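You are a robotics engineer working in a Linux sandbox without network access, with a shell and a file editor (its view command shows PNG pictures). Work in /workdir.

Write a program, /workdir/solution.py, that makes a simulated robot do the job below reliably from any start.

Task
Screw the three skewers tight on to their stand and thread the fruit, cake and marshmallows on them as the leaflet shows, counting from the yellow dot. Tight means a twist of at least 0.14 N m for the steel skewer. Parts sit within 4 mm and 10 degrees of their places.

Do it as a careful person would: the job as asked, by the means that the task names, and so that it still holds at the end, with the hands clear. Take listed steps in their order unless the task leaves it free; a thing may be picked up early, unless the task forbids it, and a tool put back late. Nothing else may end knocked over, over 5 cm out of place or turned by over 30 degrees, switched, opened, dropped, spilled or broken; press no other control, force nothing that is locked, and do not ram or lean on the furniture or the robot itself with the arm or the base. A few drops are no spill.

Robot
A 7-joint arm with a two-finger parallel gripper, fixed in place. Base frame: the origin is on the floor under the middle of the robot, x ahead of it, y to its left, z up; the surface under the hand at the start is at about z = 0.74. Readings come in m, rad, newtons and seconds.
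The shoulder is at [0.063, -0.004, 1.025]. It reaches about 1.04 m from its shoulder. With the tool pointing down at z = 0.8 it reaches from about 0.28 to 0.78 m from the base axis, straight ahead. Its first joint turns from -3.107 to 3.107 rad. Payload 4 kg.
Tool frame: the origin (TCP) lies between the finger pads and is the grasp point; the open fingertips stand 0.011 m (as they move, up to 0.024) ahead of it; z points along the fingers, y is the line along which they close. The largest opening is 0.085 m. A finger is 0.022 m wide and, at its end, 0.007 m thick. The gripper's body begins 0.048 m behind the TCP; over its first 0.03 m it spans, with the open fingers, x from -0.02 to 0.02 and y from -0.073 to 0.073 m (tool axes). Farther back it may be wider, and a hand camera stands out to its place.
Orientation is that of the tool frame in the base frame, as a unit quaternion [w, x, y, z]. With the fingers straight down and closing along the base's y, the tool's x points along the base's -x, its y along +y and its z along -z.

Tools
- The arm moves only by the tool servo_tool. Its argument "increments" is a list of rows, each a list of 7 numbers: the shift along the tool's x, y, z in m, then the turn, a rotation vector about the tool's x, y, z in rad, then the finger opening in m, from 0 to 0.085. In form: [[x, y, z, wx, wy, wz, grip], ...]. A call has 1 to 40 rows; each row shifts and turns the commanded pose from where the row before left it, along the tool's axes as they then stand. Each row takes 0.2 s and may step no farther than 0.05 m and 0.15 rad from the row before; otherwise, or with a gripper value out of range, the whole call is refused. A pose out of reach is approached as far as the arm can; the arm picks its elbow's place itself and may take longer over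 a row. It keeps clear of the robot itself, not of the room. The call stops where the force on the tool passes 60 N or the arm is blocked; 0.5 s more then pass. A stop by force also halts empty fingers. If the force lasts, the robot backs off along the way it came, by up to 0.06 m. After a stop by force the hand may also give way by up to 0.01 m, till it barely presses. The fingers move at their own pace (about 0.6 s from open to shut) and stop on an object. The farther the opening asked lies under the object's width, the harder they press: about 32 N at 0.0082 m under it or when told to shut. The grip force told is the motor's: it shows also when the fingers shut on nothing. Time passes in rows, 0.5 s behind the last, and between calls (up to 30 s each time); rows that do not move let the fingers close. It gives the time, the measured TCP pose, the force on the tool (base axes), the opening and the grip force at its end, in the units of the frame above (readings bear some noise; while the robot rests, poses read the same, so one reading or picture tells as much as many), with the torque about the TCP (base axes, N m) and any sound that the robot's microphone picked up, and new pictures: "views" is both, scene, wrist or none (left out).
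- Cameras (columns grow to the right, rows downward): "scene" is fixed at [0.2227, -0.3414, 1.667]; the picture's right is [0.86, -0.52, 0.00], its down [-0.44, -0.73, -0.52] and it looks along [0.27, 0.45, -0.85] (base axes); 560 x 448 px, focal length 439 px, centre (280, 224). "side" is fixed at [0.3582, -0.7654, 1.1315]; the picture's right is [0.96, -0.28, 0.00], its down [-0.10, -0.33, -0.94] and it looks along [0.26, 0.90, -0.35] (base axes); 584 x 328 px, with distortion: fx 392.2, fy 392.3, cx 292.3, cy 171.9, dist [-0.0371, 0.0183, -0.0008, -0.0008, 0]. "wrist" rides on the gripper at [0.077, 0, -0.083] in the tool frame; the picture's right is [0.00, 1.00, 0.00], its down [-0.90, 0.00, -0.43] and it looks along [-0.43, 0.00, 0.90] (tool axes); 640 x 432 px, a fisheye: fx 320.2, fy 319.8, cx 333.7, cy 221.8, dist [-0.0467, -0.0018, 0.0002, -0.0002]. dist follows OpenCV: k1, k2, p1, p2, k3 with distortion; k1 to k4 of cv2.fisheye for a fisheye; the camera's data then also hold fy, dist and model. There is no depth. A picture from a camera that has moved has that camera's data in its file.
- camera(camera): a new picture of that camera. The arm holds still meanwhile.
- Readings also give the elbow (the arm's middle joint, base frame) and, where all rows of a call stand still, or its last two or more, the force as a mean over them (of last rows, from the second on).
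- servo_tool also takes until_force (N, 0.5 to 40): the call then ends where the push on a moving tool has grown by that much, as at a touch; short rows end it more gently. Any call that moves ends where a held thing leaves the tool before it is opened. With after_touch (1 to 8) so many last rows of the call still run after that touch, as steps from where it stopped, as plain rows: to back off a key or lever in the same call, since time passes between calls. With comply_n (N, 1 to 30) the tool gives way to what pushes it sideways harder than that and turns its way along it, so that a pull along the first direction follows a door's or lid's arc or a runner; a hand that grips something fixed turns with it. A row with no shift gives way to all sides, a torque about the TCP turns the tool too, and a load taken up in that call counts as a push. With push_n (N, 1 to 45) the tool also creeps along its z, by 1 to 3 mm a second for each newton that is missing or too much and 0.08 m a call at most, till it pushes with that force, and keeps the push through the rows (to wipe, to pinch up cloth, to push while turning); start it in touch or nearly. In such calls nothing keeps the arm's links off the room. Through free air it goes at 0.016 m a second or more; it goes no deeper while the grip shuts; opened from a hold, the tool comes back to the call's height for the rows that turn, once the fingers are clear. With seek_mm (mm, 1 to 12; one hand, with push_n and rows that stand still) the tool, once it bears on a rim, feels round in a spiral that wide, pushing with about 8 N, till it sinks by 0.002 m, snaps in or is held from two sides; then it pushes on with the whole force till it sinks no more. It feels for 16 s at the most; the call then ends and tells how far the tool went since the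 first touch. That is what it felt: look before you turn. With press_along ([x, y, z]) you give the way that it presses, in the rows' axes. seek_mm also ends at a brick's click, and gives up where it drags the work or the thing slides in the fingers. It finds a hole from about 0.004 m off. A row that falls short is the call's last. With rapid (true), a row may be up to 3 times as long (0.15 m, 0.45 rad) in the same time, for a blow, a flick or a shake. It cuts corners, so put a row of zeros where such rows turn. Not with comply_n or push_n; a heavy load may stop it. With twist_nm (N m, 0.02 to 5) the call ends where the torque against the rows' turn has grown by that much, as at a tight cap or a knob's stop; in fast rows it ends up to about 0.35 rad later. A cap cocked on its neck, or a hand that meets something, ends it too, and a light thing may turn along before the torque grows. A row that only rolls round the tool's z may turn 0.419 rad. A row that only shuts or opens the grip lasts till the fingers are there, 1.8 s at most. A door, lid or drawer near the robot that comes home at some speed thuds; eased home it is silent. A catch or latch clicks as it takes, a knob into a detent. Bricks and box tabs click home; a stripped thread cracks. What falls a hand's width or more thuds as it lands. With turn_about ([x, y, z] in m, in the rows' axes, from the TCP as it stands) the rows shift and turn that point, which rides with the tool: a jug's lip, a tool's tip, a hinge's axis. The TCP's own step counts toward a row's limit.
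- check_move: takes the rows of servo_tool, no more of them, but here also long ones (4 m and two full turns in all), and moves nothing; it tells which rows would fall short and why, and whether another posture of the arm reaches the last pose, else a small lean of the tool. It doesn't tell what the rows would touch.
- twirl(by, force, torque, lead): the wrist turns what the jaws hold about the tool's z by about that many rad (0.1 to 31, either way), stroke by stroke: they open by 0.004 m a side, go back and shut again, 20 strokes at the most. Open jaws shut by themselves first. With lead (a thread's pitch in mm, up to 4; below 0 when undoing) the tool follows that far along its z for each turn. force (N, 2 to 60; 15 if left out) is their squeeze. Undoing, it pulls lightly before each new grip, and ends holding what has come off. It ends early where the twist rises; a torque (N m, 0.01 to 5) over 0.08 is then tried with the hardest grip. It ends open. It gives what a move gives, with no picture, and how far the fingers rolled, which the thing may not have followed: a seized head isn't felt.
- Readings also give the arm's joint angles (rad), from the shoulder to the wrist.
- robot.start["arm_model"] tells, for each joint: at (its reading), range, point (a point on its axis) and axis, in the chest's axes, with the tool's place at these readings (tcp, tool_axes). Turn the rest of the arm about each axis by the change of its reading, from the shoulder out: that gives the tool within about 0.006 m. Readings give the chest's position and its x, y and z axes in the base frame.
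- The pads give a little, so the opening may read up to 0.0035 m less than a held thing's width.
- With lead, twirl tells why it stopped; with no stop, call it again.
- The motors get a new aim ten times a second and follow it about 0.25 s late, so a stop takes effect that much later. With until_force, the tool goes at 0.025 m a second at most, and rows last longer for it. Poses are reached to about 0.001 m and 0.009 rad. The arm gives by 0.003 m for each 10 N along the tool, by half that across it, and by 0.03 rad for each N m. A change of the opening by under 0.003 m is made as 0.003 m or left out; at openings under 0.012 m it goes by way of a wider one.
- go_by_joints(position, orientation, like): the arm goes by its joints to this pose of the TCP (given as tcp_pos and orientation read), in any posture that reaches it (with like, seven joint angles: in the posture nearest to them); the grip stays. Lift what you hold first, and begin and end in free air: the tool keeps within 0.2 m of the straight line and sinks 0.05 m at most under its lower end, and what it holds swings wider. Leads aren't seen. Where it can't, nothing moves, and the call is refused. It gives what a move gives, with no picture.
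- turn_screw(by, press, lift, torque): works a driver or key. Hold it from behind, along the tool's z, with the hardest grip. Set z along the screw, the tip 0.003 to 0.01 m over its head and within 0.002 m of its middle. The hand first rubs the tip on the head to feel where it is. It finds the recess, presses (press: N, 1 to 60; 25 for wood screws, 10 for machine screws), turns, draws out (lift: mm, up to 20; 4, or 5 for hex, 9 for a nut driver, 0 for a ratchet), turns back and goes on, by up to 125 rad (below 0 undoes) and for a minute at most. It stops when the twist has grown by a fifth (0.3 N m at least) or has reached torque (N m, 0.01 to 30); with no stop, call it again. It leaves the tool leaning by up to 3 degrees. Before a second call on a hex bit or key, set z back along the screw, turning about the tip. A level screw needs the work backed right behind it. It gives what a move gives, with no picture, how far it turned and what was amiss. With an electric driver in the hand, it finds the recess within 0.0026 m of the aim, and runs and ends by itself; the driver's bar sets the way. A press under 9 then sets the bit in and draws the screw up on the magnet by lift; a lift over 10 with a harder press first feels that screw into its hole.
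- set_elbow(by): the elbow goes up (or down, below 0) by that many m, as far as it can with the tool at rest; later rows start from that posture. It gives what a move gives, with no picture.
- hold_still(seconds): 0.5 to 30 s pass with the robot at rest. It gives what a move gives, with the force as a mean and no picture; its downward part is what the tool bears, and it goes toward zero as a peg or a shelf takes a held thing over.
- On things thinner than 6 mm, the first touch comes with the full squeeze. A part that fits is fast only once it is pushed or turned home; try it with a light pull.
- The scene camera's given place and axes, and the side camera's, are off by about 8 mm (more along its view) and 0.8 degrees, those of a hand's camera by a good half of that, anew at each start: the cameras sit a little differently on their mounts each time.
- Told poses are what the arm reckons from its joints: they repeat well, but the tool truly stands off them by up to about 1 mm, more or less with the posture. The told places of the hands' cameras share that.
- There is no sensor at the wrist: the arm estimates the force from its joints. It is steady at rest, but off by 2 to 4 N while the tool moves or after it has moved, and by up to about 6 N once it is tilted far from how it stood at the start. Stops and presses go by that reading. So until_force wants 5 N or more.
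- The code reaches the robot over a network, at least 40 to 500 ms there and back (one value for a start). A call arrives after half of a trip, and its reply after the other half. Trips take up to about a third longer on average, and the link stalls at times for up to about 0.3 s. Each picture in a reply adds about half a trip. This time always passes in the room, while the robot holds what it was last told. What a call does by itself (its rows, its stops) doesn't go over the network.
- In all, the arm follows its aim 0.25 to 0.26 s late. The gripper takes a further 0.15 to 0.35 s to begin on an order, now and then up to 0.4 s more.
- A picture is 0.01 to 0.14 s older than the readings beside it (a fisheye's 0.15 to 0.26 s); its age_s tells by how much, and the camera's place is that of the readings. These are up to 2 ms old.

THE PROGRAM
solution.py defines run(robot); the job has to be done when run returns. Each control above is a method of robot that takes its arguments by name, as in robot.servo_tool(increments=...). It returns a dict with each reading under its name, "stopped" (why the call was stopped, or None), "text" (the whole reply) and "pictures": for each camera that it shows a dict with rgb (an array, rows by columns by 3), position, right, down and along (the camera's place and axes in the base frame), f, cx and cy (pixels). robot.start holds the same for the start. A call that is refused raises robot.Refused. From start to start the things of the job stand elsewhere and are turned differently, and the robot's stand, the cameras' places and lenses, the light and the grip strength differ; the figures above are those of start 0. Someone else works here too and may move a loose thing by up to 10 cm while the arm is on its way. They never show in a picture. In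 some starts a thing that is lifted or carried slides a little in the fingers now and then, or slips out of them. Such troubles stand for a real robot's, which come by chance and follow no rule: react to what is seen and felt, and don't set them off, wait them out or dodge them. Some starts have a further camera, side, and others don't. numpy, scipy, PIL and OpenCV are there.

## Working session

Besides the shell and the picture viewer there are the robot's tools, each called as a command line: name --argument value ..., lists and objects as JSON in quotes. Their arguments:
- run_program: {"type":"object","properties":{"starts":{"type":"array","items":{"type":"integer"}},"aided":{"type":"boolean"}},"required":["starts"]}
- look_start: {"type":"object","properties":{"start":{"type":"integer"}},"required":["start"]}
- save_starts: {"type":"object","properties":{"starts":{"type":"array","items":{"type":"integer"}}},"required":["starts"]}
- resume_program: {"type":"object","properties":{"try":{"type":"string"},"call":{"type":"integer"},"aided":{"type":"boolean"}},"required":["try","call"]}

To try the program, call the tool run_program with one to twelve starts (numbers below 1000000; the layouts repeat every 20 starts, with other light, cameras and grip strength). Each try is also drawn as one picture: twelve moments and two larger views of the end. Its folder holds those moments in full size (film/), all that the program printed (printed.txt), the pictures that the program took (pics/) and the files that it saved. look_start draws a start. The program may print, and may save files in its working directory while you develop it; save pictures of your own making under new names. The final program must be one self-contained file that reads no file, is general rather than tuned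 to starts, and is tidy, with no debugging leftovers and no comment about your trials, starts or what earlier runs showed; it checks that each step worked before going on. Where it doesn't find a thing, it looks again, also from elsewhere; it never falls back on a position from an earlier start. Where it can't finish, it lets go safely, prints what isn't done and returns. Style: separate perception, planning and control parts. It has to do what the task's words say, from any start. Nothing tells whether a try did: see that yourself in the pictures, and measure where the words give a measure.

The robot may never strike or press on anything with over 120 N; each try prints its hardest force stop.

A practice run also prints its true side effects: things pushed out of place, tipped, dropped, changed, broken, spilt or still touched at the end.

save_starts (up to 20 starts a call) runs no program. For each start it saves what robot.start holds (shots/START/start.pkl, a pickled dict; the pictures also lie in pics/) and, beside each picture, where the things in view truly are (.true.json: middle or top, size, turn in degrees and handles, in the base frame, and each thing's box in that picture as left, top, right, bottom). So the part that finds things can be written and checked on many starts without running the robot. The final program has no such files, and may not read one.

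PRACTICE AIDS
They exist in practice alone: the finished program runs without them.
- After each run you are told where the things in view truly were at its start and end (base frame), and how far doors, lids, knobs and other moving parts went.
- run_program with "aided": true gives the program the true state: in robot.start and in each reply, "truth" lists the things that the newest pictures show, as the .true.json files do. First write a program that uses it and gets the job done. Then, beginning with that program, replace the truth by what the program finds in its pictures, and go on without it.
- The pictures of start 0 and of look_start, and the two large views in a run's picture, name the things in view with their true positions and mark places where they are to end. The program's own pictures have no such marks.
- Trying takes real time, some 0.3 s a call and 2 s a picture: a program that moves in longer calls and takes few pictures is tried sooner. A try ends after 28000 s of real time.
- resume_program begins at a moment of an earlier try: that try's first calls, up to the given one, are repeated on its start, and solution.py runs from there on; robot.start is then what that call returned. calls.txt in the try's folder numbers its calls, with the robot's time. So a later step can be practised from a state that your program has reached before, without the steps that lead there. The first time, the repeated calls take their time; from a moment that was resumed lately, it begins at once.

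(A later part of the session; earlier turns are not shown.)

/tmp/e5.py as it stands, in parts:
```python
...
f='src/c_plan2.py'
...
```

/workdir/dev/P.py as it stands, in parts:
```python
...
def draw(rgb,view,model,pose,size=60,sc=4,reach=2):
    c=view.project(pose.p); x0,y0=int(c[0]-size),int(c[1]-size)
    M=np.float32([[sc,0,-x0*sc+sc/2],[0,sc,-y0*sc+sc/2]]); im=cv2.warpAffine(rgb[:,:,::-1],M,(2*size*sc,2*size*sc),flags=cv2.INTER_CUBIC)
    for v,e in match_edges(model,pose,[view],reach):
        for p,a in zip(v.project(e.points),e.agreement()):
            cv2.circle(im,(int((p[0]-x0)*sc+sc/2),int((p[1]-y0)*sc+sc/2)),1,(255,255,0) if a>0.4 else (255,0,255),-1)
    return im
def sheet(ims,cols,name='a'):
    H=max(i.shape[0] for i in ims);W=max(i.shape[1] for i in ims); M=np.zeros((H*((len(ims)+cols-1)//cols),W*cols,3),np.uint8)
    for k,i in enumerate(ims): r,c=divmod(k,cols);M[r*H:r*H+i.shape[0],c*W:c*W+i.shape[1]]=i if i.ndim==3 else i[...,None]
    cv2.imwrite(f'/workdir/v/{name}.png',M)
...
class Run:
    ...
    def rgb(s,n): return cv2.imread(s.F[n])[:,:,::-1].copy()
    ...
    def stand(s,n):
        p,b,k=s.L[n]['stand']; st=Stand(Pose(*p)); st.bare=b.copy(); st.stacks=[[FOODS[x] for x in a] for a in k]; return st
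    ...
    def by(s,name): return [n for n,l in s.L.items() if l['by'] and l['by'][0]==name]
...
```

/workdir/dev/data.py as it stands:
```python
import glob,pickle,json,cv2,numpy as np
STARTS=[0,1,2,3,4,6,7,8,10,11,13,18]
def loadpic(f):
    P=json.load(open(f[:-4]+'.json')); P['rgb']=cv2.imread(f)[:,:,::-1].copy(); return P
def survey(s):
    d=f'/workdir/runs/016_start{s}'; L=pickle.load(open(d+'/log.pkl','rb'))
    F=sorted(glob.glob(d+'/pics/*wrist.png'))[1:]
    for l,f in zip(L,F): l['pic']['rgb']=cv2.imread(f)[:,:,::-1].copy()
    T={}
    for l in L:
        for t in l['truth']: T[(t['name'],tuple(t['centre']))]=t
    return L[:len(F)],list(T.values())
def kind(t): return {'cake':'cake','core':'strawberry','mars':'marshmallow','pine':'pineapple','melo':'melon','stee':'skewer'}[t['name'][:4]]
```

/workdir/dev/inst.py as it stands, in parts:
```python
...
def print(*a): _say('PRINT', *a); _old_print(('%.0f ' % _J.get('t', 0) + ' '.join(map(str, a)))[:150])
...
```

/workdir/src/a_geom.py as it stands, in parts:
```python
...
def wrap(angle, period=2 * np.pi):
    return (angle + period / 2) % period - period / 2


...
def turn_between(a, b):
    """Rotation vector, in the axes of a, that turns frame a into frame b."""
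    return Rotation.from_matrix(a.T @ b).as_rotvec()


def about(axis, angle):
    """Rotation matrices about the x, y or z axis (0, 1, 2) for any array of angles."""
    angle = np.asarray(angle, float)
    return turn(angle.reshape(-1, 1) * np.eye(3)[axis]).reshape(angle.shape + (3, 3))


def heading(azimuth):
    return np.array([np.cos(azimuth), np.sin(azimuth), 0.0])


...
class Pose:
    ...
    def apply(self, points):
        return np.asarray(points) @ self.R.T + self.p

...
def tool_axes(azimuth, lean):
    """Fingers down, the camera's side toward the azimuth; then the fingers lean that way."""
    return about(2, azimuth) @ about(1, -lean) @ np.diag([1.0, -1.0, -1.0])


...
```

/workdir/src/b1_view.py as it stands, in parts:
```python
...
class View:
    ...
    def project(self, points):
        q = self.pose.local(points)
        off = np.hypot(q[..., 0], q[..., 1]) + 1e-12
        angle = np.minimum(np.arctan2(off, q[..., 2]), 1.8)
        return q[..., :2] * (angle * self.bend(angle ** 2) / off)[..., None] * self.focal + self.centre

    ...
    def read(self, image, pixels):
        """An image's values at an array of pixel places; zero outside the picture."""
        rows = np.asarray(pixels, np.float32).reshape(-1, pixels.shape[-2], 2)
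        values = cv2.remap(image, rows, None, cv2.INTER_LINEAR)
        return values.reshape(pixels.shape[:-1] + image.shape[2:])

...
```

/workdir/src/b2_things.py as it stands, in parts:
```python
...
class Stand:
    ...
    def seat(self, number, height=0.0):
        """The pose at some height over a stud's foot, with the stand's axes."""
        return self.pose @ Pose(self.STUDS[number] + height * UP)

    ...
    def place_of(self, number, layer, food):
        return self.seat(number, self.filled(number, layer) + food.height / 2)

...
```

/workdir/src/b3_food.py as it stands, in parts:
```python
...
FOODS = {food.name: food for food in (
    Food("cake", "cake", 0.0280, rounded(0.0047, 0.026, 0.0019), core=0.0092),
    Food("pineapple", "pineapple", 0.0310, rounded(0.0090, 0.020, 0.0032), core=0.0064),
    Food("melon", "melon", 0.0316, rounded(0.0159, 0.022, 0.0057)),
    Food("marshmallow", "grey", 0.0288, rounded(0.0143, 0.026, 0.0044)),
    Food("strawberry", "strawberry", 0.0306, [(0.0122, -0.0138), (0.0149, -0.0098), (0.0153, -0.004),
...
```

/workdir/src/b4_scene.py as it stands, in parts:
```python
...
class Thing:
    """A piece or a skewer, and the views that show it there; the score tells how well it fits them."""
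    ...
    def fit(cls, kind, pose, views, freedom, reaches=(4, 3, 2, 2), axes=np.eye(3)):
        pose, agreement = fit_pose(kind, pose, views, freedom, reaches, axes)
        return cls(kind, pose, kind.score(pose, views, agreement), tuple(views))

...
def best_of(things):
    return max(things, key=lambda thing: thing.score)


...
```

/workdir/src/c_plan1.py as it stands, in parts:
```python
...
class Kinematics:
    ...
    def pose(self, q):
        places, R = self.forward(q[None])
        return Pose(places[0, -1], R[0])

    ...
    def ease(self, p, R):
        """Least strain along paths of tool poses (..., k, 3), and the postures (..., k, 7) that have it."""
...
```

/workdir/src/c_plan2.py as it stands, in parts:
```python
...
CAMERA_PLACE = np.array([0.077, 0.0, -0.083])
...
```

```bash
cd /workdir && cat src/b4_scene.py
```

```text
@dataclass(eq=False)
class Thing:
    """A piece or a skewer, and the views that show it there; the score tells how well it fits them."""
    kind: object
    pose: Pose
    score: float = 0.0
    views: tuple = ()

    @classmethod
    def fit(cls, kind, pose, views, freedom, reaches=(4, 3, 2, 2), axes=np.eye(3)):
        pose, agreement = fit_pose(kind, pose, views, freedom, reaches, axes)
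        return cls(kind, pose, kind.score(pose, views, agreement), tuple(views))

    def solids(self):
        return self.kind.solids(self.pose)

    def share(self, views):
        """How much of its place has its colour; not a number if no view shows that place."""
        shares = [self.kind.colour_share(view, self.pose) for view in views if view.sharpness(self.pose.p)]
        shares = [share for share in shares if share is not None]
        return np.mean(shares) if shares else np.nan


def best_of(things):
    return max(things, key=lambda thing: thing.score)


def find_in_hand(held, view):
    """Where a view shows the held piece, in the tool's frame; None if it is not between the pads.

    A view tells little about the piece's distance, so that is kept unless the piece has plainly slid.
    """
    kind, tool, before = held.kind, view.tool, view.tool @ held.pose
    sight = frame_along(before.p - view.pose.p, tool.R[:, 0])
    seen = best_of([Thing.fit(kind, before @ Pose(np.zeros(3), about(2, yaw)), [view],
                              (0.002, 0.002, 0.0004, 0.05, 0.03, 0.2), reaches, sight)
                    for yaw in ((0.0, 0.15, -0.15) if kind.square else (0.0,))
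                    for reaches in ((4, 3, 2, 2), (9, 6, 4, 3, 2, 2))])
    if seen.score < 0.7:
        for x, z, roll in itertools.product((-0.006, 0, 0.006), (-0.006, 0, 0.006), (0.0, 0.15, -0.15, 0.35, -0.35)):
            guess = tool @ Pose(held.pose.p + (x, 0, z), about(1, roll) @ held.pose.R)
            slid = Thing.fit(kind, guess, [view], (0.003, 0.002, 0.002, 0.1, 0.1, 0.1), (8, 5, 3, 2, 2), sight)
            slid.score -= 0.08 + 20 * np.linalg.norm(slid.pose.p - before.p) + 0.3 * abs(roll)
            seen = best_of([seen, slid])
    if seen.score < 0.3 or seen.score + 0.5 * (kind.colour_share(view, seen.pose) or 0.0) < 0.65:
        return None
    return Thing(kind, tool.inverse() @ seen.pose, seen.score)


class Clutter:
    """What else stands at the back of the table. It counts as tall wherever the views show no table."""

    HEIGHT = 0.30

    def __init__(self, chart, stand):
        depth, level = chart.points[..., 0], stand.pose.p[2]
        other = (chart.share("table") + chart.share("board") < 0.3) & (chart.seen | (depth > 0.9))
        other &= (np.maximum.accumulate(chart.on_table, axis=0) > 0) & ~chart.covered(stand.tray(), 0.01)
        other = chart.thick(~chart.thick(~other, 0.016), 0.055)
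        blocked = ndimage.binary_propagation(other & (depth > 0.83), mask=other)
        blocked[-1] = True
        self.chart, self.top = chart, level + self.HEIGHT
        self.field = chart.CELL * (ndimage.distance_transform_edt(~blocked) - 2.0 * blocked)
        places = chart.points[blocked]
        low, high = np.array([*places.min(0)[:2], level]), np.array([*places.max(0)[:2], self.top])
        self.pose, self.half = Pose((low + high) / 2), (high - low) / 2

    def distance(self, points):
        return _corner_distance(self.chart.read(self.field, points), points[..., 2] - self.top, 0.0)


def slab(top):
    """The table, or the table with all that lies flat on it."""
    return Solid(Pose(np.array([0.8, 0.0, top - 0.1])), (0.6, 1.2, 0.1))


TABLE = 0.74
BACKDROP = Solid(Pose(np.array([1.02, 0.0, TABLE])), (0.2, 1.2, 0.28))     # stands in for clutter not yet seen


class Scene:
    """What the views tell of the table: the boards, the loose pieces and skewers, and the clutter."""

    BOARD_HEIGHT = 0.012

    def __init__(self, stand, views, wanted):
        """Wanted tells how many things of each kind still lie about."""
        self.stand, self.views, self.level = stand, views, stand.pose.p[2]
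        self.chart = chart = Chart(views, self.level + self.BOARD_HEIGHT)
        self.boards = list(self.find_boards())
        self.clutter = Clutter(chart, stand)
        self.free = (cv2.erode(chart.on_table, chart.disc(0.024)) > 0) & (self.clutter.field > 0.018)
        self.things = []
        found = [thing for kind, count in wanted.items() if count
                 for thing in (self.find_skewers() if kind is SKEWER else self.find_pieces(kind))]
        for thing in sorted(found, key=lambda thing: -thing.score):
            if len(self.loose(thing.kind)) < wanted[thing.kind] and not self.taken(thing):
                self.things.append(thing)

    def loose(self, kind):
        return [thing for thing in self.things if thing.kind is kind]

    def supports(self):
        return [slab(self.level), *self.boards, self.stand.tray()]

    def obstacles(self, but=None):
        """All but the supports."""
        return [self.clutter, *self.stand.solids()[1:],
                *(solid for thing in self.things if thing is not but for solid in thing.solids())]

    def solids(self, but=None):
        return self.supports() + self.obstacles(but)

    def level_at(self, place):
        """The height of the top that lies under a place."""
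        point = np.array([*place[:2], self.level + 0.006])
        return max([self.level] + [solid.pose.p[2] + solid.half[2] for solid in self.supports()
                                   if solid.distance(point) < 0])

    def taken(self, thing):
        """Tells whether another thing already fills much of a thing's place."""
        inside = thing.pose.apply(thing.kind.shape()[:, :3])
        return any(np.mean(solid.distance(inside) < 0.004) > 0.25 for other in self.things for solid in other.solids())

    def find_boards(self):
        chart = self.chart
        for patch in chart.patches((chart.share("board") > 0.5) & chart.on_table, 0.014):
            middle, half, angle = rectangle(patch)
            if half[0] > 0.05 and len(patch) * chart.CELL ** 2 > 2.4 * half.prod():
                yield Solid(Pose(np.array([*middle, self.level + self.BOARD_HEIGHT / 2]), about(2, angle)),
                            (*half, self.BOARD_HEIGHT / 2), 0.01)

    def find_skewers(self):
        """Looks round each steel-grey spot for a thin line that leads away from it."""
        chart, tray = self.chart, self.stand.tray()
        steel = chart.share("grey") * (~chart.covered(tray, 0.008) | chart.covered(tray, -0.008) & (chart.light > -0.2))
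        azimuths, spans = np.radians(np.arange(0, 360, 1.5)), np.linspace(0.022, 0.130, 28)
        ways = np.column_stack([np.cos(azimuths), np.sin(azimuths)])[:, None]
        blobs = cv2.morphologyEx(cv2.morphologyEx(steel, cv2.MORPH_CLOSE, chart.disc(0.006)),
                                 cv2.MORPH_OPEN, chart.disc(0.014))
        for knob in chart.spots(blobs, 0.15, self.free):
            line, left, right = (chart.read(steel, knob + spans[:, None] * ways + side * ways[..., ::-1] * (1, -1))
                                 for side in (0.0, 0.008, -0.008))
            merit = np.percentile(np.clip(line - np.maximum(left, right), 0, 0.7), [15, 30, 50, 70], axis=1).mean(0)
            if merit.max() > 0.1:
                pose = SKEWER.lying(knob, azimuths[np.argmax(merit)], self.level_at)
                skewer = self.fit_skewer(pose, best_views(self.views, pose.apply(0.04 * UP), 4))
                skewer.score += merit.max()
                if skewer.score > 0.6 and skewer.share(skewer.views) > 0.5:
                    yield skewer

    def fit_skewer(self, pose, views):
        """Fits a skewer from places along and beside its rod, and once more resting on what lies under it."""
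        tries = []
        for along, aside in itertools.product(0.008 * np.arange(-3, 4), (0.0, -0.005, 0.005)):
            guess = pose.shifted(frame_along(pose.axis, UP) @ (0.0, aside, along))
            tries.append(Thing.fit(SKEWER, guess, views[:2], (0.01, 0.01, 0.002, 0.03, 0.03, 0.1), (7, 4, 2)))
            tries[-1].score -= 2 * np.linalg.norm(tries[-1].pose.p - pose.p)
        seen = Thing.fit(SKEWER, best_of(tries).pose, views, (0.01, 0.01, 0.003, 0.1, 0.1, 0.1), (5, 3, 2))
        knob, axis = seen.pose.apply(SKEWER.KNOB_HEIGHT / 2 * UP), seen.pose.axis
        pose = SKEWER.lying(knob[:2], np.arctan2(axis[1], axis[0]), self.level_at)
        resting = Thing.fit(SKEWER, pose, views, (0.005, 0.005, 1e-4, 1e-3, 1e-3, 0.05), (3, 2, 2))
        return resting if resting.score > seen.score - 0.08 else seen

    def find_pieces(self, food):
        image = self.chart.share(food.material)
        if food.material == "grey":
            image = image * (self.chart.light > -0.1)
        for place in self.chart.spots(image, 0.3, self.free):
            views = best_views(self.views, np.array([*place, self.level_at(place) + 0.013]), 4)
            piece = self.fit_piece(food, place, views)
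            if piece.score > 0.5 and piece.share(views) > 0.5:
                yield piece

    def fit_piece(self, food, place, views, reaches=(4, 3, 2, 2)):
        """Tries the poses in which a piece may rest, and keeps the one that the views bear out best."""
        best = Thing(food, Pose(np.array([*place, self.level])))
        propped = np.ptp([self.level_at(place + 0.022 * way[:2]) for way in lathe([(1.0, 0.0)], count=8)]) > 0
        leeways = ((0.001, 0.005, 0.0), (0.001, 0.03 + food.slope / 2, 0.02), (0.008, 0.5, 0.06 if propped else 0.15))
        for poses, (rise, tilt, doubt) in zip(food.resting(place, self.level_at(place)), leeways):
            if best.score < 1.15 - 3 * doubt:
                for pose in poses:
                    piece = Thing.fit(food, pose, views, (0.01, 0.01, rise, tilt, tilt, 1.0), reaches)
                    piece.score -= doubt
                    best = best_of([best, piece])
        return best

    def missing(self, view):
        """The loose things whose places a view shows to be empty."""
        return [thing for thing in self.things
                if view.sharpness(thing.pose.p) > 1000 and thing.share([view]) < 0.15
                and gap(np.linspace(view.pose.p, thing.pose.p, 30), 0.012, self.obstacles(thing)) > 0]

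    def refine(self, thing, view):
        """Fits a thing again with a view from close by; tells whether it is still about there."""
        near = Thing.fit(thing.kind, thing.pose, [view], (0.02, 0.02, 0.001, 0.01, 0.01, 0.3), (10, 6, 4, 2))
        stayed = np.linalg.norm(near.pose.p - thing.pose.p) < 0.005
        views = [view, *thing.views[:2 * stayed]]
        if thing.kind is SKEWER:
            seen = self.fit_skewer(near.pose, views)
        else:
            seen = self.fit_piece(thing.kind, near.pose.p[:2], views, (6, 4, 3, 2, 2))
        if seen.score < (0.3 if thing.kind is SKEWER else 0.5) or seen.share([view]) < 0.6:
            return False
        thing.pose, thing.views = seen.pose, seen.views
        return True

    def clearings(self, count=5):
        """Roomy places on the bare table, at an easy reach."""
        chart = self.chart
        bare = (chart.share("table") > 0.5) & self.free
        for thing in self.things:
            for *place, radius in moved(thing.pose, thing.kind.shape()):
                bare &= np.linalg.norm(chart.points[..., :2] - place[:2], axis=-1) > radius
        room = chart.CELL * ndimage.distance_transform_edt(np.pad(bare, 1))[1:-1, 1:-1]
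        reach = np.linalg.norm(chart.points[..., :2], axis=-1)
        merit = np.where(room > 0.03, np.minimum(room, 0.11) - 0.8 * (reach - 0.57) ** 2, -1)
        for _ in range(count):
            place = chart.points.reshape(-1, 3)[np.argmax(merit), :2]
            merit[np.linalg.norm(chart.points[..., :2] - place, axis=-1) < 0.08] = -1
            yield place
```

```bash
cd /workdir && cat > dev/t48.py <<'E'
exec(open('/workdir/dev/P.py').read())
def cover(view,points,m=2):
    hull=cv2.convexHull(view.project(points).round().astype(np.int32))
    cv2.fillConvexPoly(view.open,hull,0); cv2.polylines(view.open,[hull],True,0,2*m+1)
def fitl(st,food,number,layer,view):
    place = st.place_of(number, layer, food)
    return best_of([Thing.fit(food, place @ Pose(np.zeros(3), about(2, yaw)), [view],
                                  (0.0015, 0.0015, 0.0005, 0.01, 0.01, 0.3), (4, 3, 2, 2))
                        for yaw in np.radians([0, 15, -15, 30, -30,45] if food.square else [0])])
out=[];ims=[]
for name in sys.argv[1:]:
    r=Run(name)
    for n in r.by('inspect'):
        l=r.L[n]; st=r.stand(n)
        number=int(np.argmin([abs(st.seat(k).p[1]-l['p'][1]) for k in range(3)]))
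        if l['errand']: st.stacks[number].append(FOODS[l['errand'][0]])
        stack=st.stacks[number]
        if not any(f.square for f in stack[:-1]): continue
        view=r.view(n); sy=np.degrees(np.arctan2(st.pose.R[1,0],st.pose.R[0,0]))
        for layer in range(len(stack)-1,-1,-1):
            food=stack[layer]; seen=fitl(st,food,number,layer,view)
            if food.square and layer<len(stack)-1:
                T=[t for t in l['truth'] if t['name'][:4]==food.name[:4] and np.linalg.norm(t['centre']-seen.pose.p)<0.012]
                if T:
                    y=np.degrees(wrap(turn_between(st.pose.R,seen.pose.R)[2],np.pi/2)); ty=(T[0]['yaw']-sy+45)%90-45
                    out.append((name,n,number,layer,len(stack)-1-layer,y,ty,seen.score))
                    if abs(y-ty)>4 and len(ims)<24: ims.append(draw(r.rgb(n),view,food,seen.pose,35,4))
            cover(view,seen.pose.apply(food.points))
import collections
G=collections.defaultdict(list)
for o in out: G[o[2:5]].append((o[5]-o[6],o[7]))
for k in sorted(G):
    e=np.array(G[k]); print(k,len(e),'mean %.1f sd %.1f max %.1f score %.2f min %.2f'%(e[:,0].mean(),e[:,0].std(),np.abs(e[:,0]).max(),e[:,1].mean(),e[:,1].min()))
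if ims: sheet(ims,6)
E
time python3 dev/t48.py 027_start33 027_start35 027_start36 027_start37 027_start38 027_start39 027_start43 027_start47 026_start21 026_start22
```

```text
(0, 0, 1) 10 mean -0.6 sd 1.4 max 3.1 score 0.76 min 0.67
(0, 0, 2) 10 mean -1.0 sd 1.7 max 3.3 score 0.81 min 0.66
(0, 0, 3) 21 mean -0.7 sd 1.6 max 2.5 score 0.87 min 0.70
(0, 0, 4) 10 mean -0.8 sd 1.4 max 2.3 score 0.85 min 0.75
(0, 3, 1) 10 mean -0.1 sd 0.8 max 1.4 score 0.81 min 0.66
(1, 0, 1) 21 mean -4.2 sd 14.8 max 30.5 score 0.76 min 0.56
(1, 0, 2) 10 mean -3.5 sd 16.5 max 32.6 score 0.73 min 0.55
(1, 0, 3) 10 mean -5.5 sd 14.0 max 44.4 score 0.73 min 0.28
(1, 0, 4) 10 mean 1.0 sd 20.0 max 44.6 score 0.71 min 0.17
(1, 1, 1) 10 mean 0.9 sd 2.1 max 4.5 score 0.80 min 0.67
(1, 1, 2) 10 mean 0.6 sd 2.7 max 5.2 score 0.70 min 0.40
(1, 1, 3) 10 mean 1.1 sd 2.0 max 5.4 score 0.71 min 0.49
(2, 2, 1) 10 mean 1.5 sd 1.9 max 6.8 score 0.75 min 0.47
(2, 2, 2) 23 mean 0.8 sd 2.0 max 6.6 score 0.83 min 0.51
real	0m26.212s
user	0m25.848s
sys	0m0.418s
```

View /workdir/v/a.png

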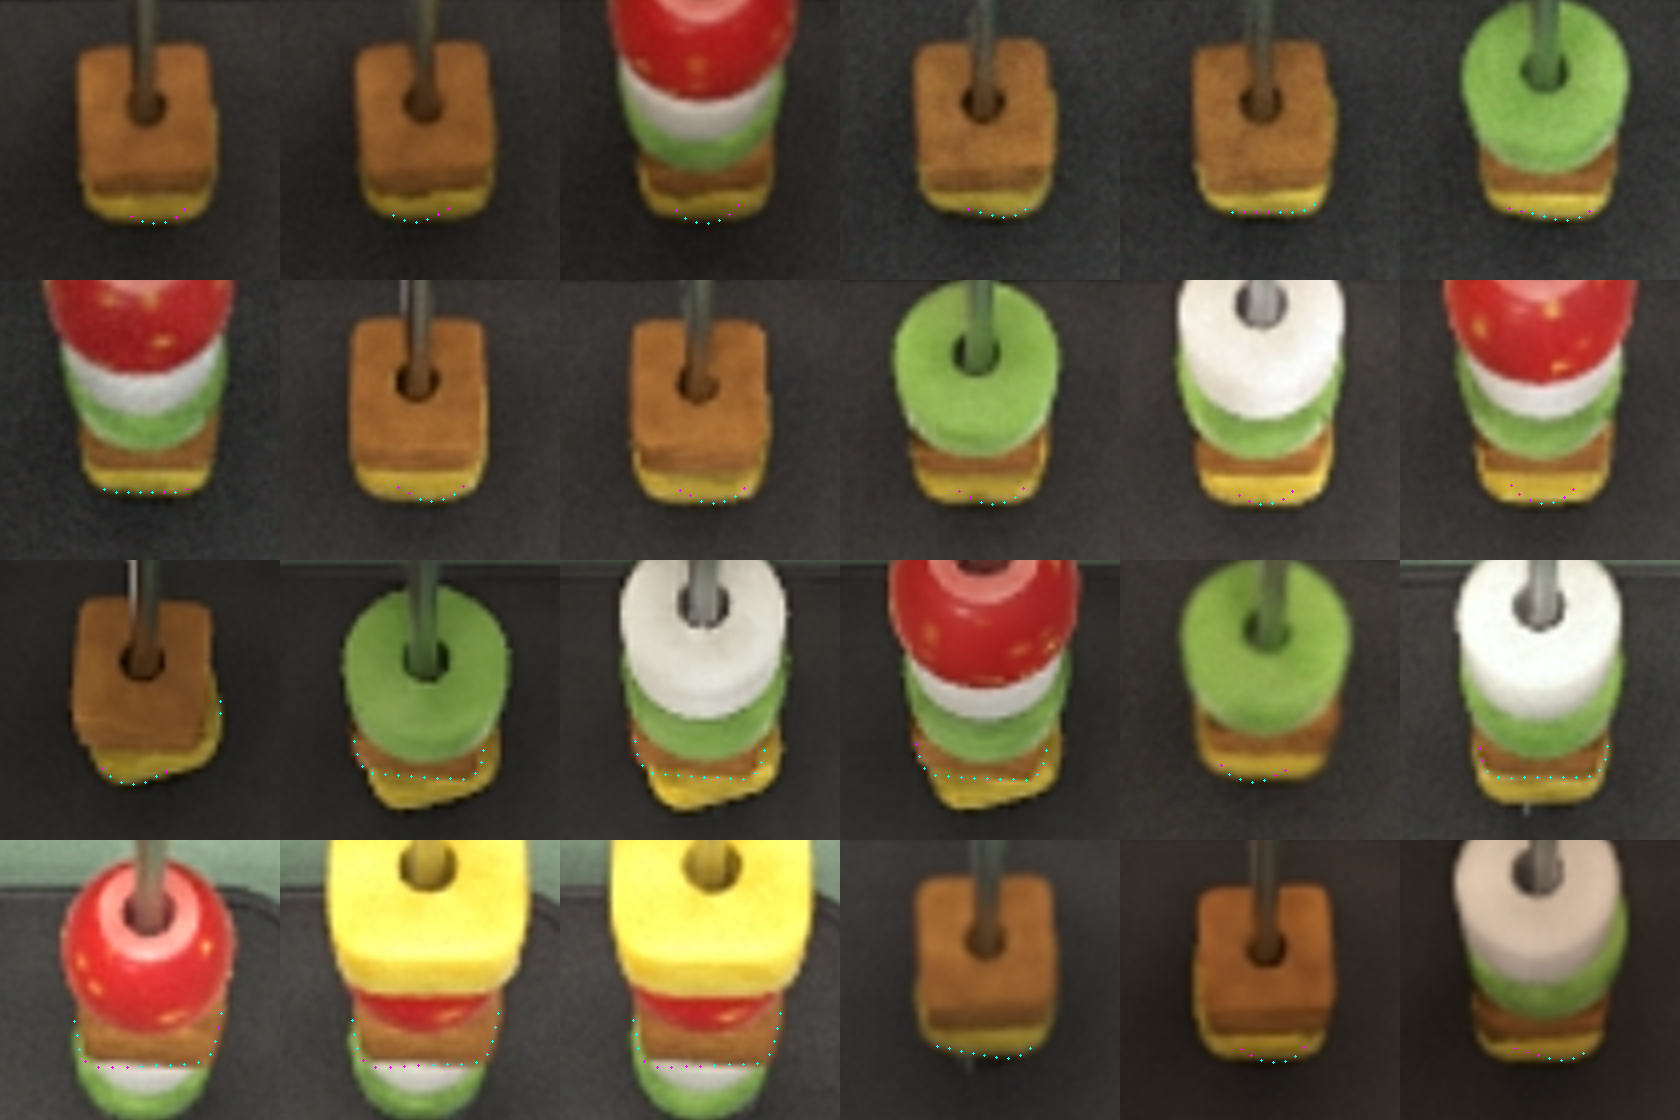

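```bash
cd /workdir && cat src/c_plan1.py; cat dev/t44.py; grep -h calibrate runs/02[67]_*/dev.txt | sed 's/.*stand//' | sort | uniq | tr '\n' ' '
```

```text
# ======================================================================================
# Planning
# ======================================================================================

class Kinematics:
    """The arm as a chain of turning joints, with its inverse in closed form."""

    SWIVELS = np.array([0.0, 0.35, -0.35, 0.7, -0.7])

    def __init__(self, start):
        model, chest = start["arm_model"], np.array(start["chest axes"])
        self.readings = np.array(model["at"])
        self.limits = np.array(model["range"])
        self.points = start["chest position"] + np.array([*model["point"], model["tcp"]]) @ chest
        self.axes = unit(np.array(model["axis"]) @ chest)
        self.tool = (np.array(model["tool_axes"]) @ chest).T
        (upright,), (self.upright_tool,) = self.forward(np.zeros((1, 7)))
        self.shoulder = np.array([*upright[0, :2], upright[1, 2]])
        self.upper, self.fore, self.hand = np.diff(upright[[1, 3, 5, 7], 2])

    def forward(self, q):
        """Places of the seven joints and the TCP, and the tool's axes, for rows of angles."""
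        R = np.eye(3)
        places = [np.tile(self.points[0], (len(q), 1))]
        for j in range(7):
            R = R @ turn((q[:, [j]] - self.readings[j]) * self.axes[j])
            places.append(places[-1] + R @ (self.points[j + 1] - self.points[j]))
        return np.stack(places, 1), R @ self.tool

    def pose(self, q):
        places, R = self.forward(q[None])
        return Pose(places[0, -1], R[0])

    def postures(self, p, R):
        """Elbow-up joint angles (..., 10, 7) for tool poses, and their room to the joints' ends."""
        p, R = p[..., None, :], R[..., None, :, :]
        d = p - self.hand * R[..., 2] - self.shoulder
        cos4 = ((d * d).sum(-1) - self.upper ** 2 - self.fore ** 2) / (2 * self.upper * self.fore)
        q4, q3 = np.broadcast_arrays(np.arccos(np.clip(cos4, -1, 1)), self.SWIVELS)
        out, up = self.fore * np.sin(q4), self.upper + self.fore * np.cos(q4)
        ahead, aside = out * np.cos(q3), -out * np.sin(q3)
        q2 = np.arccos(np.clip(d[..., 2] / np.hypot(ahead, up), -1, 1)) - np.arctan2(ahead, up)
        q1 = wrap(np.arctan2(d[..., 1], d[..., 0])
                  - np.arctan2(aside, ahead * np.cos(q2) + up * np.sin(q2)))
        forearm = about(2, q1) @ about(1, q2) @ about(2, -q3) @ about(1, q4)
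        W = np.swapaxes(forearm, -1, -2) @ R @ self.upright_tool.T
        q5 = -np.arctan2(W[..., 1, 2], W[..., 0, 2])
        q6 = np.arccos(np.clip(W[..., 2, 2], -1, 1))
        q7 = -np.arctan2(W[..., 2, 1], -W[..., 2, 0])
        arm = [q1, q2, q3, q4]
        q = np.concatenate([np.stack(arm + [q5, q6, q7], -1),
                            np.stack(arm + [wrap(q5 + np.pi), -q6, wrap(q7 + np.pi)], -1)], -2)
        return q, np.minimum(q - self.limits[:, 0], self.limits[:, 1] - q).min(-1)

    def strain(self, q):
        """How awkward postures are: near a joint's end, stretched, or with the elbow swung out."""
        room = np.minimum(q - self.limits[:, 0], self.limits[:, 1] - q)
        wanted = np.array([0.3, 0.3, 0.3, 0.25, 0.7, 0.3, 0.7])
        tight = 12 * np.maximum(1 - room / wanted, 0) ** 2
        stretched = 4 * np.maximum(0.7 - q[..., 3], 0)
        cost = (tight.sum(-1) + stretched + 1.5 * np.abs(q[..., 2])
                + 0.15 * (q[..., 4] ** 2 + q[..., 6] ** 2) + 2 * np.maximum(np.abs(q[..., 0]) - 1.4, 0))
        return np.where((room.min(-1) > 0.04) & (q[..., 3] > 0.22), cost, np.inf)

    def ease(self, p, R):
        """Least strain along paths of tool poses (..., k, 3), and the postures (..., k, 7) that have it."""
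        q = self.postures(p, R)[0]
        swing = np.abs(np.diff(q, axis=-3)).max(-1).sum(-2)
        cost = self.strain(q).max(-2) + np.maximum(swing - 0.8, 0) ** 2
        best = np.argmin(cost, -1)[..., None]
        return (np.take_along_axis(cost, best, -1)[..., 0],
                np.take_along_axis(q, best[..., None, None], -2)[..., 0, :])


def fingertip(opening):
    """How far the fingertips stand ahead of the TCP."""
    return np.sqrt(0.057 ** 2 - (opening / 2 - 0.006) ** 2) - 0.033


@cache
def pad_balls(opening):
    """Balls (x, y, z, radius; tool frame) that fill the two fingers."""
    y, z = opening / 2, fingertip(opening)
    side = np.vstack([
        balls(0.0005, (-0.0105, 0, 0.0105), (y + 0.0005, y + 0.0065), (z - 0.0005,)),
        balls(0.0035, (-0.0075, 0, 0.0075), (y + 0.0035,), z - np.linspace(0.0035, 0.034, 6)),
        balls(0.004, (-0.007, 0, 0.007), (y + 0.010,), z - np.linspace(0.010, 0.032, 4))])
    return np.vstack([side, side * (1, -1, 1, 1)])


@cache
def body_balls(opening):
    """Balls that fill the rest of the hand: linkage, body, cable box, cameras and wrist."""
    y, z = opening / 2, fingertip(opening)
    crank = (0.060 + 0.07 * opening, -0.066 - 0.25 * opening)
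    side = np.vstack(
        [chain(0.007, (x, y + 0.007, z - 0.044), (x, 0.015, -0.068), 4) for x in (-0.0125, 0, 0.0125)]
        + [chain(0.008, (x, y + 0.024, z - 0.048), (x, *crank), 5) for x in (-0.007, 0.007)]
        + [balls(0.013, (0,), (0.04,), (-0.078,))])
    ring = [(0.028 * np.cos(a), 0.028 * np.sin(a), -0.099, 0.011) for a in np.arange(10) * np.pi / 5]
    return np.vstack([
        side, side * (1, -1, 1, 1), ring,
        balls(0.008, (-0.012, 0, 0.012), (-0.012, 0, 0.012), (-0.056,)),
        balls(0.020, (0,), (-0.015, 0.015), (-0.075,)),
        balls(0.010, (-0.045,), (-0.010, 0.010), (-0.086, -0.099, -0.112)),
        balls(0.011, (0,), (-0.009, 0.009), (0,))[[0, 1] * 4]
        + np.repeat([(0.074, 0, -0.098, 0), (0.088, 0, -0.091, 0),
                     (0.079, 0, -0.108, 0), (0.093, 0, -0.101, 0)], 2, 0),
        chain(0.008, (0.040, 0, -0.122), (0.068, 0, -0.108), 4),
        balls(0.015, (0.050, 0.072), (-0.035, -0.012, 0.012, 0.035), (-0.150,)),
        chain(0.041, (0, 0, -0.130), (0, 0, -0.190), 4),
        chain(0.050, (0, 0, -0.220), (0, 0, -0.280), 3),
        [(0, 0, -0.310, 0.065)]])


def hand_balls(opening):
    return np.vstack([pad_balls(opening), body_balls(opening)])


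class Router:
    """Finds ways in joint space that keep arm, hand and load clear of the solids."""

    MARGIN = 0.03

    def __init__(self, kinematics):
        self.kinematics = kinematics
        self.random = np.random.default_rng(0)

    def link_gaps(self, q, solids):
        places, _ = self.kinematics.forward(q)
        links = [np.linspace(places[:, a], places[:, b], 6, axis=1) for a, b in ((1, 3), (3, 5))]
        return gap(np.concatenate(links, 1), 0.06, solids, 2 * self.MARGIN)

    def gaps(self, q, shape, solids):
        places, R = self.kinematics.forward(q)
        hand = tool_gap(places[:, -1], R, shape, solids, 2 * self.MARGIN)
        column = np.linalg.norm(places[:, -1, :2] - self.kinematics.shoulder[:2], axis=1) - 0.22
        return np.minimum(np.minimum(hand, column), self.link_gaps(q, solids))

    def sweep(self, a, b):
        """Postures from a to b, so close that the hand moves about a centimetre between them."""
        coarse, _ = self.kinematics.forward(np.linspace(a, b, 6))
        travel = np.linalg.norm(np.diff(coarse[:, -1], axis=0), axis=1).sum()
        return np.linspace(a, b, 3 + int((travel + 0.1 * np.abs(b - a)[4:].max()) / 0.012))

    def detours(self, start, goal):
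        """Lists of postures to pass on the way, the plainest first."""
        yield []
        raise_arm = np.array([0, -1.0, 0, 0, 0, 0, 0])
        for by in (0.12, 0.25, 0.4, 0.6, 0.8):
            yield [(start + goal) / 2 + by * raise_arm]
            yield [start + by * raise_arm, goal + by * raise_arm]
            for share in (0.25, 0.75):
                yield [start + share * (goal - start) + by * raise_arm]
        for _ in range(120):
            yield [end + self.random.uniform(0.1, 0.7) * raise_arm + self.random.normal(0, 0.25, 7)
                   for end in (start, goal)]

    def route(self, start, goal, shape, solids):
        """Postures to go through, in legs that the arm takes straight; None if there is no way."""
        first, last = self.gaps(np.array([start, goal]), shape, solids)
        origin, target = self.kinematics.pose(start).p, self.kinematics.pose(goal).p
        low, high = self.kinematics.limits.T
        for passes in self.detours(start, goal):
            stops = [start, *(np.clip(q, low + 0.1, high - 0.1) for q in passes), goal]
            sweeps = [self.sweep(a, b) for a, b in zip(stops, stops[1:])]
            q = np.vstack(sweeps)
            tcp = self.kinematics.forward(q)[0][:, -1]
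            needed = np.minimum(first - 0.003 + 0.15 * np.linalg.norm(tcp - origin, axis=1),
                                last - 0.003 + 0.15 * np.linalg.norm(tcp - target, axis=1))
            if np.all(self.gaps(q, shape, solids) >= np.minimum(needed, self.MARGIN)):
                return [q for sweep in sweeps for q in self.legs(sweep)]
        return None

    def legs(self, sweep):
        """Splits a sweep until the TCP neither strays nor sinks much within a leg."""
        tcp = self.kinematics.forward(sweep)[0][:, -1]
        strays = np.linalg.norm(tcp - np.linspace(tcp[0], tcp[-1], len(tcp)), axis=1).max()
        sinks = min(tcp[0, 2], tcp[-1, 2]) - tcp[:, 2].min()
        if strays < 0.12 and sinks < 0.025:
            return [sweep[-1]]
        middle = len(sweep) // 2
        return self.legs(sweep[:middle + 1]) + self.legs(sweep[middle:])


import sys; sys.argv.append('x'); exec(open('/workdir/dev/t43.py').read())
import time
def mk(y,k,layers):
    sc=Scene.__new__(Scene); st=sc.stand=Stand(Pose(np.array([0.585,y,0.74]))); sc.level=0.74; sc.boards=[]; sc.things=[]; sc.clutter=BACKDROP
    st.bare[:]=False; st.stacks=[list(RECIPE[j][:layers+(j<=k)]) for j in range(3)]; return sc
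for y in (-0.2,-0.1,-0.05,0,0.05,0.1,0.15,0.2):
    row=[]
    for k in range(3):
        for layer,f in enumerate(RECIPE[k]):
            if f.square:
                sc=mk(y,k,layer); cs=[]
                for a in (-0.7,-0.25,0.1,0.25,0.7):
                    p=PL.at_top_piece(sc,k,a); cs.append('--' if p is None else '%.0f'%p.cost)
                row.append('S%d.%d '%(k+1,layer)+','.join(cs))
    print(y,' | '.join(row))
 [0.5841, 0.0497, 0.74] -0.1  [0.5844, 0.0493, 0.74] -0.0  [0.5844, 0.0993, 0.74] -0.0  [0.5845, 0.1996, 0.74] -0.0  [0.5846, 0.0486, 0.74] -0.1  [0.5847, -0.1008, 0.74] -0.1  [0.5849, -0.1012, 0.74] -0.0  [0.585, 0.0004, 0.74] -0.0  [0.5851, 0.1999, 0.74] -0.1  [0.5854, 0.0495, 0.74] 0.0  [0.5858, -0.0005, 0.74] 0.0  [0.586, 0.1497, 0.74] -0.1  [0.5862, 0.1984, 0.74] -0.0  [0.5864, 0.1004, 0.74] 0.0 
```

```bash
cd /workdir && cat src/a_geom.py; cat dev/t43.py
```

```text
"""Screw three skewers on to their stand and thread fruit, cake and marshmallows on them.

Parts: geometry, perception (hand camera), planning (arm, grasps, routes), control, the job.
Lengths are in m, angles in rad, places in the robot's base frame unless said otherwise.
"""
import itertools
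from dataclasses import dataclass, field, replace
from functools import cache, partial

import cv2
import numpy as np
from scipy import ndimage
from scipy.optimize import least_squares
from scipy.spatial.transform import Rotation

# ======================================================================================
# Geometry
# ======================================================================================

UP = np.array([0.0, 0.0, 1.0])


def unit(v):
    v = np.asarray(v, float)
    return v / (np.linalg.norm(v, axis=-1, keepdims=True) + 1e-12)


def wrap(angle, period=2 * np.pi):
    return (angle + period / 2) % period - period / 2


def turn(vector):
    """Rotation matrix (or a stack of them) of a rotation vector."""
    return Rotation.from_rotvec(vector).as_matrix()


def turn_between(a, b):
    """Rotation vector, in the axes of a, that turns frame a into frame b."""
    return Rotation.from_matrix(a.T @ b).as_rotvec()


def about(axis, angle):
    """Rotation matrices about the x, y or z axis (0, 1, 2) for any array of angles."""
    angle = np.asarray(angle, float)
    return turn(angle.reshape(-1, 1) * np.eye(3)[axis]).reshape(angle.shape + (3, 3))


def heading(azimuth):
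    return np.array([np.cos(azimuth), np.sin(azimuth), 0.0])


def frame_along(axis, hint=(1.0, 0.0, 0.0)):
    """A frame whose z is the axis and whose x lies as near the hint as it can."""
    z = unit(axis)
    if abs(z @ unit(hint)) > 0.99:
        hint = np.eye(3)[np.argmin(np.abs(z))]
    y = unit(np.cross(z, hint))
    return np.column_stack([np.cross(y, z), y, z])


@dataclass
class Pose:
    p: np.ndarray
    R: np.ndarray = field(default_factory=lambda: np.eye(3))

    def __matmul__(self, other):
        return Pose(self.p + self.R @ other.p, self.R @ other.R)

    def inverse(self):
        return Pose(-self.R.T @ self.p, self.R.T)

    def apply(self, points):
        return np.asarray(points) @ self.R.T + self.p

    def local(self, points):
        return (np.asarray(points) - self.p) @ self.R

    def shifted(self, by):
        return Pose(self.p + by, self.R)

    def nudged(self, step):
        """Shifted by step[:3] and turned by step[3:], both in the base's axes."""
        return Pose(self.p + step[:3], turn(step[3:6]) @ self.R)

    @property
    def axis(self):
        return self.R[:, 2]


def tool_axes(azimuth, lean):
    """Fingers down, the camera's side toward the azimuth; then the fingers lean that way."""
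    return about(2, azimuth) @ about(1, -lean) @ np.diag([1.0, -1.0, -1.0])


@dataclass
class Solid:
    """A prism along its z with rounded corners and edges; all things are made of these."""
    pose: Pose
    half: tuple
    corner: float = 0.0
    edge: float = 0.0

    def distance(self, points):
        q = np.abs(self.pose.local(points)) - self.half
        side = _corner_distance(q[..., 0], q[..., 1], self.corner)
        return _corner_distance(side, q[..., 2], self.edge)


def _corner_distance(a, b, radius):
    a, b = a + radius, b + radius
    outside = np.hypot(np.maximum(a, 0), np.maximum(b, 0))
    return outside + np.minimum(np.maximum(a, b), 0) - radius


def cylinder(start, end, radius, edge=0.0):
    start, end = np.asarray(start, float), np.asarray(end, float)
    half = (radius, radius, np.linalg.norm(end - start) / 2)
    return Solid(Pose((start + end) / 2, frame_along(end - start)), half, radius, edge)


def balls(radius, xs, ys, zs):
    """Rows (x, y, z, radius) of balls on a grid; whatever the arm moves is made of these."""
    return np.array([(*c, radius) for c in itertools.product(xs, ys, zs)])


def chain(radius, start, end, count):
    return np.column_stack([np.linspace(start, end, count), np.full(count, radius)])


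def moved(pose, shape):
    return np.column_stack([pose.apply(shape[:, :3]), shape[:, 3]])


def gap(centres, radii, solids, enough=0.1):
    """Least distance from each set of balls (..., n, 3) to the solids, capped at enough."""
    flat = centres.reshape(-1, 3)
    radii = np.broadcast_to(radii, centres.shape[:-1]).ravel()
    least = np.full(len(flat), enough)
    for solid in solids:
        reach = np.abs(solid.pose.R) @ solid.half + enough
        near = np.flatnonzero(flat[:, 2] - radii < solid.pose.p[2] + reach[2])
        near = near[(np.abs(flat[near, :2] - solid.pose.p[:2]) < reach[:2] + radii[near, None]).all(1)]
        least[near] = np.minimum(least[near], solid.distance(flat[near]) - radii[near])
    return least.reshape(centres.shape[:-1]).min(-1)


def tool_gap(p, R, shape, solids, enough=0.1):
    """The gap of balls given in the tool frame, at one tool pose or a stack of them."""
    centres = p[..., None, :] + shape[:, :3] @ np.swapaxes(R, -1, -2)
    return gap(centres, shape[:, 3], solids, enough)


exec(open('/workdir/dev/P.py').read())
start=pickle.load(open('/workdir/shots/3/start.pkl','rb')); K=Kinematics(start); PL=Planner(Router(K))
def scene_of(r,n):
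    l=r.L[n]; sc=Scene.__new__(Scene); sc.stand=r.stand(n); sc.level=0.74; sc.boards=[Solid(Pose(*b[0]),b[1],0.01) for b in l['boards']]
    sc.things=[Thing(KINDS[k],Pose(*p)) for k,p in l['things']]; sc.clutter=BACKDROP; return sc
if __name__=='__main__' and len(sys.argv)<2:
  for name,num,askew in (('026_start23',1,-0.22),('026_start27',1,-0.08)):
    r=Run(name); n=[n for n,l in r.L.items() if 'square_up' in l['by']][-1]; sc=scene_of(r,n); st=sc.stand
    foot=st.seat(num,st.filled(num,-1)); width=st.stacks[num][-1].width; print(name,foot.p.round(3))
    for az in (0,90,-90,180):
        row=[]
        for lean in (25,35,45,55,63,70,80):
            R=tool_axes(np.radians(az)+askew-askew*np.array([0,0,.5,1]),np.radians(lean)); path=foot.p+0.0035*UP-R@(-PAD_HALF,0,fingertip(width)); path[0]-=0.07*R[0,:,2]
            b,q=PL.bounds(path[None],R[None]); op=width+0.015
            f=tool_gap(path,R,pad_balls(op),sc.obstacles(),0.006).min(); body=tool_gap(path,R,body_balls(op),sc.solids(),0.03).min(); link=PL.router.link_gaps(q[0],sc.solids()).min()
            row.append('%d: s%.1f f%.0f b%.0f l%.0f'%(lean,b[0],f*1e3,body*1e3,link*1e3))
        print('  az',az,' | '.join(row))
```

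```bash
cd /workdir && cat > dev/t49.py <<'E'
import sys; sys.argv.append('x'); exec(open('/workdir/dev/t43.py').read())
for y in (0.0,0.14,0.28):
  for az in (0,0.5):
    print('y',y,'az',az)
    for back,z in ((0.10,0.95),(0.13,0.95),(0.15,0.97),(0.16,1.0),(0.13,0.92)):
        row=[]
        for lean in (0.6,0.7,0.8,0.9,1.0):
            R=tool_axes(az,lean); cam=np.array([0.585,y,z])-back*heading(az); p=cam-R@CAMERA_PLACE
            s,q=K.ease(p[None,None],R[None,None]); row.append('%5.1f'%s[0])
        print('   back',back,'z',z,' '.join(row),'tcp z %.3f'%p[2],'angle to low piece %.0f'%np.degrees(np.arctan2(back,z-0.786)))
E
python3 dev/t49.py
```

```text
y 0.0 az 0
   back 0.1 z 0.95   inf   inf   inf   inf   inf tcp z 0.840 angle to low piece 31
   back 0.13 z 0.95   inf   inf   inf   inf   inf tcp z 0.840 angle to low piece 38
   back 0.15 z 0.97   inf   inf   inf   inf   inf tcp z 0.860 angle to low piece 39
   back 0.16 z 1.0   inf   inf   inf   inf   inf tcp z 0.890 angle to low piece 37
   back 0.13 z 0.92   inf   inf   inf   inf   inf tcp z 0.810 angle to low piece 44
y 0.0 az 0.5
   back 0.1 z 0.95   0.6   1.2   2.0   2.7   3.1 tcp z 0.840 angle to low piece 31
   back 0.13 z 0.95   1.7   2.8   4.0   4.8   5.2 tcp z 0.840 angle to low piece 38
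   back 0.15 z 0.97   2.2   3.5   4.9   6.1   6.8 tcp z 0.860 angle to low piece 39
   back 0.16 z 1.0   1.6   2.8   4.3   5.8   7.0 tcp z 0.890 angle to low piece 37
   back 0.13 z 0.92   2.2   3.3   4.2   4.6   4.5 tcp z 0.810 angle to low piece 44
y 0.14 az 0
   back 0.1 z 0.95   3.4   6.2   inf   inf   inf tcp z 0.840 angle to low piece 31
   back 0.13 z 0.95   8.4   inf   inf   inf   inf tcp z 0.840 angle to low piece 38
   back 0.15 z 0.97   inf   inf   inf   inf   inf tcp z 0.860 angle to low piece 39
   back 0.16 z 1.0   inf   inf   inf   inf   inf tcp z 0.890 angle to low piece 37
   back 0.13 z 0.92   inf   inf   inf   inf   inf tcp z 0.810 angle to low piece 44
y 0.14 az 0.5
   back 0.1 z 0.95   3.8   6.9   inf   inf   inf tcp z 0.840 angle to low piece 31
   back 0.13 z 0.95   inf   inf   inf   inf   inf tcp z 0.840 angle to low piece 38
   back 0.15 z 0.97   inf   inf   inf   inf   inf tcp z 0.860 angle to low piece 39
   back 0.16 z 1.0   inf   inf   inf   inf   inf tcp z 0.890 angle to low piece 37
   back 0.13 z 0.92   inf   inf   inf   inf   inf tcp z 0.810 angle to low piece 44
y 0.28 az 0
   back 0.1 z 0.95   0.5   0.3   0.2   0.2   0.2 tcp z 0.840 angle to low piece 31
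   back 0.13 z 0.95   0.5   0.3   0.2   0.2   0.2 tcp z 0.840 angle to low piece 38
   back 0.15 z 0.97   0.6   0.4   0.3   0.3   0.3 tcp z 0.860 angle to low piece 39
   back 0.16 z 1.0   0.7   0.5   0.4   0.3   0.4 tcp z 0.890 angle to low piece 37
   back 0.13 z 0.92   0.4   0.3   0.2   0.2   0.2 tcp z 0.810 angle to low piece 44
y 0.28 az 0.5
   back 0.1 z 0.95   0.2   1.5   3.3   5.2   6.6 tcp z 0.840 angle to low piece 31
   back 0.13 z 0.95   3.0   6.3   inf   inf   inf tcp z 0.840 angle to low piece 38
   back 0.15 z 0.97   5.5   inf   inf   inf   inf tcp z 0.860 angle to low piece 39
   back 0.16 z 1.0   5.0   inf   inf   inf   inf tcp z 0.890 angle to low piece 37
   back 0.13 z 0.92   4.0   7.2   inf   inf   inf tcp z 0.810 angle to low piece 44
```

```bash
cd /workdir; grep -n "STEP\|PRINT" runs/027_start39/dev.txt | head -14 | cut -c1-120; grep "wrench" runs/027_start39/dev.txt | awk '{printf "%s:%s ", $1, $3}'; echo; grep "stand d" runs/027_start39/dev.txt | head -24 | awk '{$2="";$3="";printf "%s |", $0}'
```

```text
1:    0.0 STEP find the stand and the parts
17:   87.6 STEP set skewer 1 on its stud
37:  173.2 STEP screw skewer 1 down
42:  280.3 STEP tighten skewer 1
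49:  346.2 STEP set skewer 2 on its stud
71:  433.2 STEP screw skewer 2 down
77:  540.5 STEP tighten skewer 2
123: 1426.3 PRINT tighten skewer 2: the skewer does not get tight
142: 1533.5 STEP set skewer 3 on its stud
161: 1614.2 STEP screw skewer 3 down
166: 1718.6 STEP tighten skewer 3
173: 1787.8 STEP thread the cake on skewer 1
197: 1866.1 STEP square the cake on skewer 1
200: 1868.8 STEP thread the pineapple on skewer 2
324.0:0.268 344.6:0.325 584.1:0.307 607.0:0.197 628.2:0.239 649.8:0.161 672.6:0.036 694.5:0.128 715.5:0.136 736.8:0.07 757.6:0.08 778.4:-0.081 800.0:-0.09 821.0:-0.087 842.1:-0.113 863.5:-0.088 885.2:-0.026 906.7:-0.137 928.4:-0.121 949.9:-0.075 972.3:-0.087 994.4:-0.165 1016.0:-0.028 1038.0:0.006 1059.2:-0.075 1080.9:0.03 1102.2:-0.041 1123.3:-0.032 1144.7:0.015 1165.7:0.041 1187.0:0.021 1208.7:0.043 1230.1:0.038 1251.5:-0.118 1273.4:-0.071 1295.4:0.004 1317.3:-0.069 1339.0:-0.005 1360.4:0.046 1382.6:0.07 1404.5:0.189 1426.3:0.136 1510.8:0.327 1532.0:0.268 1764.8:0.25 1786.3:0.325 
125.8   [0.8, 0.3] 0.1 0.67 |158.9   [-0.6, -0.2] -0.0 0.59 |176.2   [0.0, 0.0] -0.0 0.64 |292.4   [-0.5, 0.3] 0.1 0.57 |389.8   [0.8, -0.1] 0.2 0.61 |421.9   [-0.1, -0.4] -0.1 0.64 |436.2   [-0.2, -0.1] -0.0 0.57 |554.7   [-0.4, 1.0] 0.0 0.67 |1465.3   [-10.1, 4.2] -1.8 0.72 |1465.3   [-0.5, 0.1] -0.5 0.8 |1482.8   [-0.4, 0.2] 0.0 0.73 |1570.5   [1.2, 0.2] 0.1 0.71 |1604.3   [-0.1, -0.4] -0.1 0.68 |1617.2   [-0.1, -0.1] -0.1 0.77 |1732.4   [-1.0, 0.0] 0.0 0.75 |1835.7   [0.7, 0.5] 0.0 0.69 |1913.5   [-0.3, -0.2] -0.0 0.76 |1985.0   [0.1, 0.4] 0.0 0.84 |2058.3   [-0.3, -0.3] 0.0 0.85 |2129.4   [0.3, 0.3] -0.0 0.74 |2191.9   [-0.6, -0.6] -0.1 0.72 |2277.7   [0.2, 0.3] 0.0 0.79 |2349.5   [0.4, 0.1] -0.0 0.74 |2405.1   [-0.2, 0.1] -0.1 0.72 |
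```

```bash
cd /workdir && for r in runs/02[67]_*; do echo -n "$(basename $r) "; grep "wrench\|STEP tighten" $r/dev.txt | awk '{if($2=="STEP") printf "| "; else printf "%s ", $3}' | cut -c1-150; echo; done | grep -v '^$'; python3 - <<'E'
import re,glob,collections,numpy as np
F=[];n=[]
for f in glob.glob('/workdir/runs/02[78]_*/dev.txt'):
    for l in open(f):
        if '   pinch' in l:
            c=re.findall(r'([\d.]+):([\d.]+)/([\d.]+)',l); m=max(max(float(a),float(b)) for _,a,b in c); F.append(m); n.append(len(c))
            if m>4.5 or len(c)>8: print(f.split('/')[3],l.strip()[:200])
print(len(F),np.percentile(F,[0,5,25,50,75,95,100]),np.percentile(n,[50,90,100]))
E
```

```text
026_start21 | 0.23 0.445 | 0.347 0.457 | 0.377 0.491 
026_start22 | 0.334 0.415 | 0.491 0.454 | 0.423 0.453 
026_start23 | 0.326 0.326 | 0.424 0.342 | 0.367 0.258 
026_start27 | 0.419 0.315 | 0.451 0.319 | 0.301 0.4 
026_start28 | 0.267 0.316 | 0.206 0.336 | 0.339 0.349 
026_start31 | 0.271 0.4 | 0.398 0.448 | 0.488 0.45 
027_start33 | 0.472 0.401 | 0.208 0.472 | 0.301 0.447 
027_start35 | 0.303 0.464 | 0.329 0.556 | 0.226 0.64 
027_start36 | 0.249 0.537 | 0.459 0.459 | 0.316 0.463 
027_start37 | 0.357 0.515 | 0.303 0.389 | 0.323 0.372 
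027_start38 | 0.233 0.43 | 0.133 0.45 0.32 | 0.272 0.311 
027_start39 | 0.268 0.325 | 0.307 0.197 0.239 0.161 0.036 0.128 0.136 0.07 0.08 -0.081 -0.09 -0.087 -0.113 -0.088 -0.026 -0.137 -0.121 -0.075 -0.087 -0.165 -0.028
027_start43 | 0.149 0.227 0.174 0.404 0.182 0.179 0.347 0.345 | 0.263 0.351 | 0.236 0.21 
027_start47 | 0.37 0.412 | 0.456 0.348 | 0.35 0.446 
198 [0.6 0.6 0.9 1.3 1.6 2.1 2.6] [1. 4. 8.]
```

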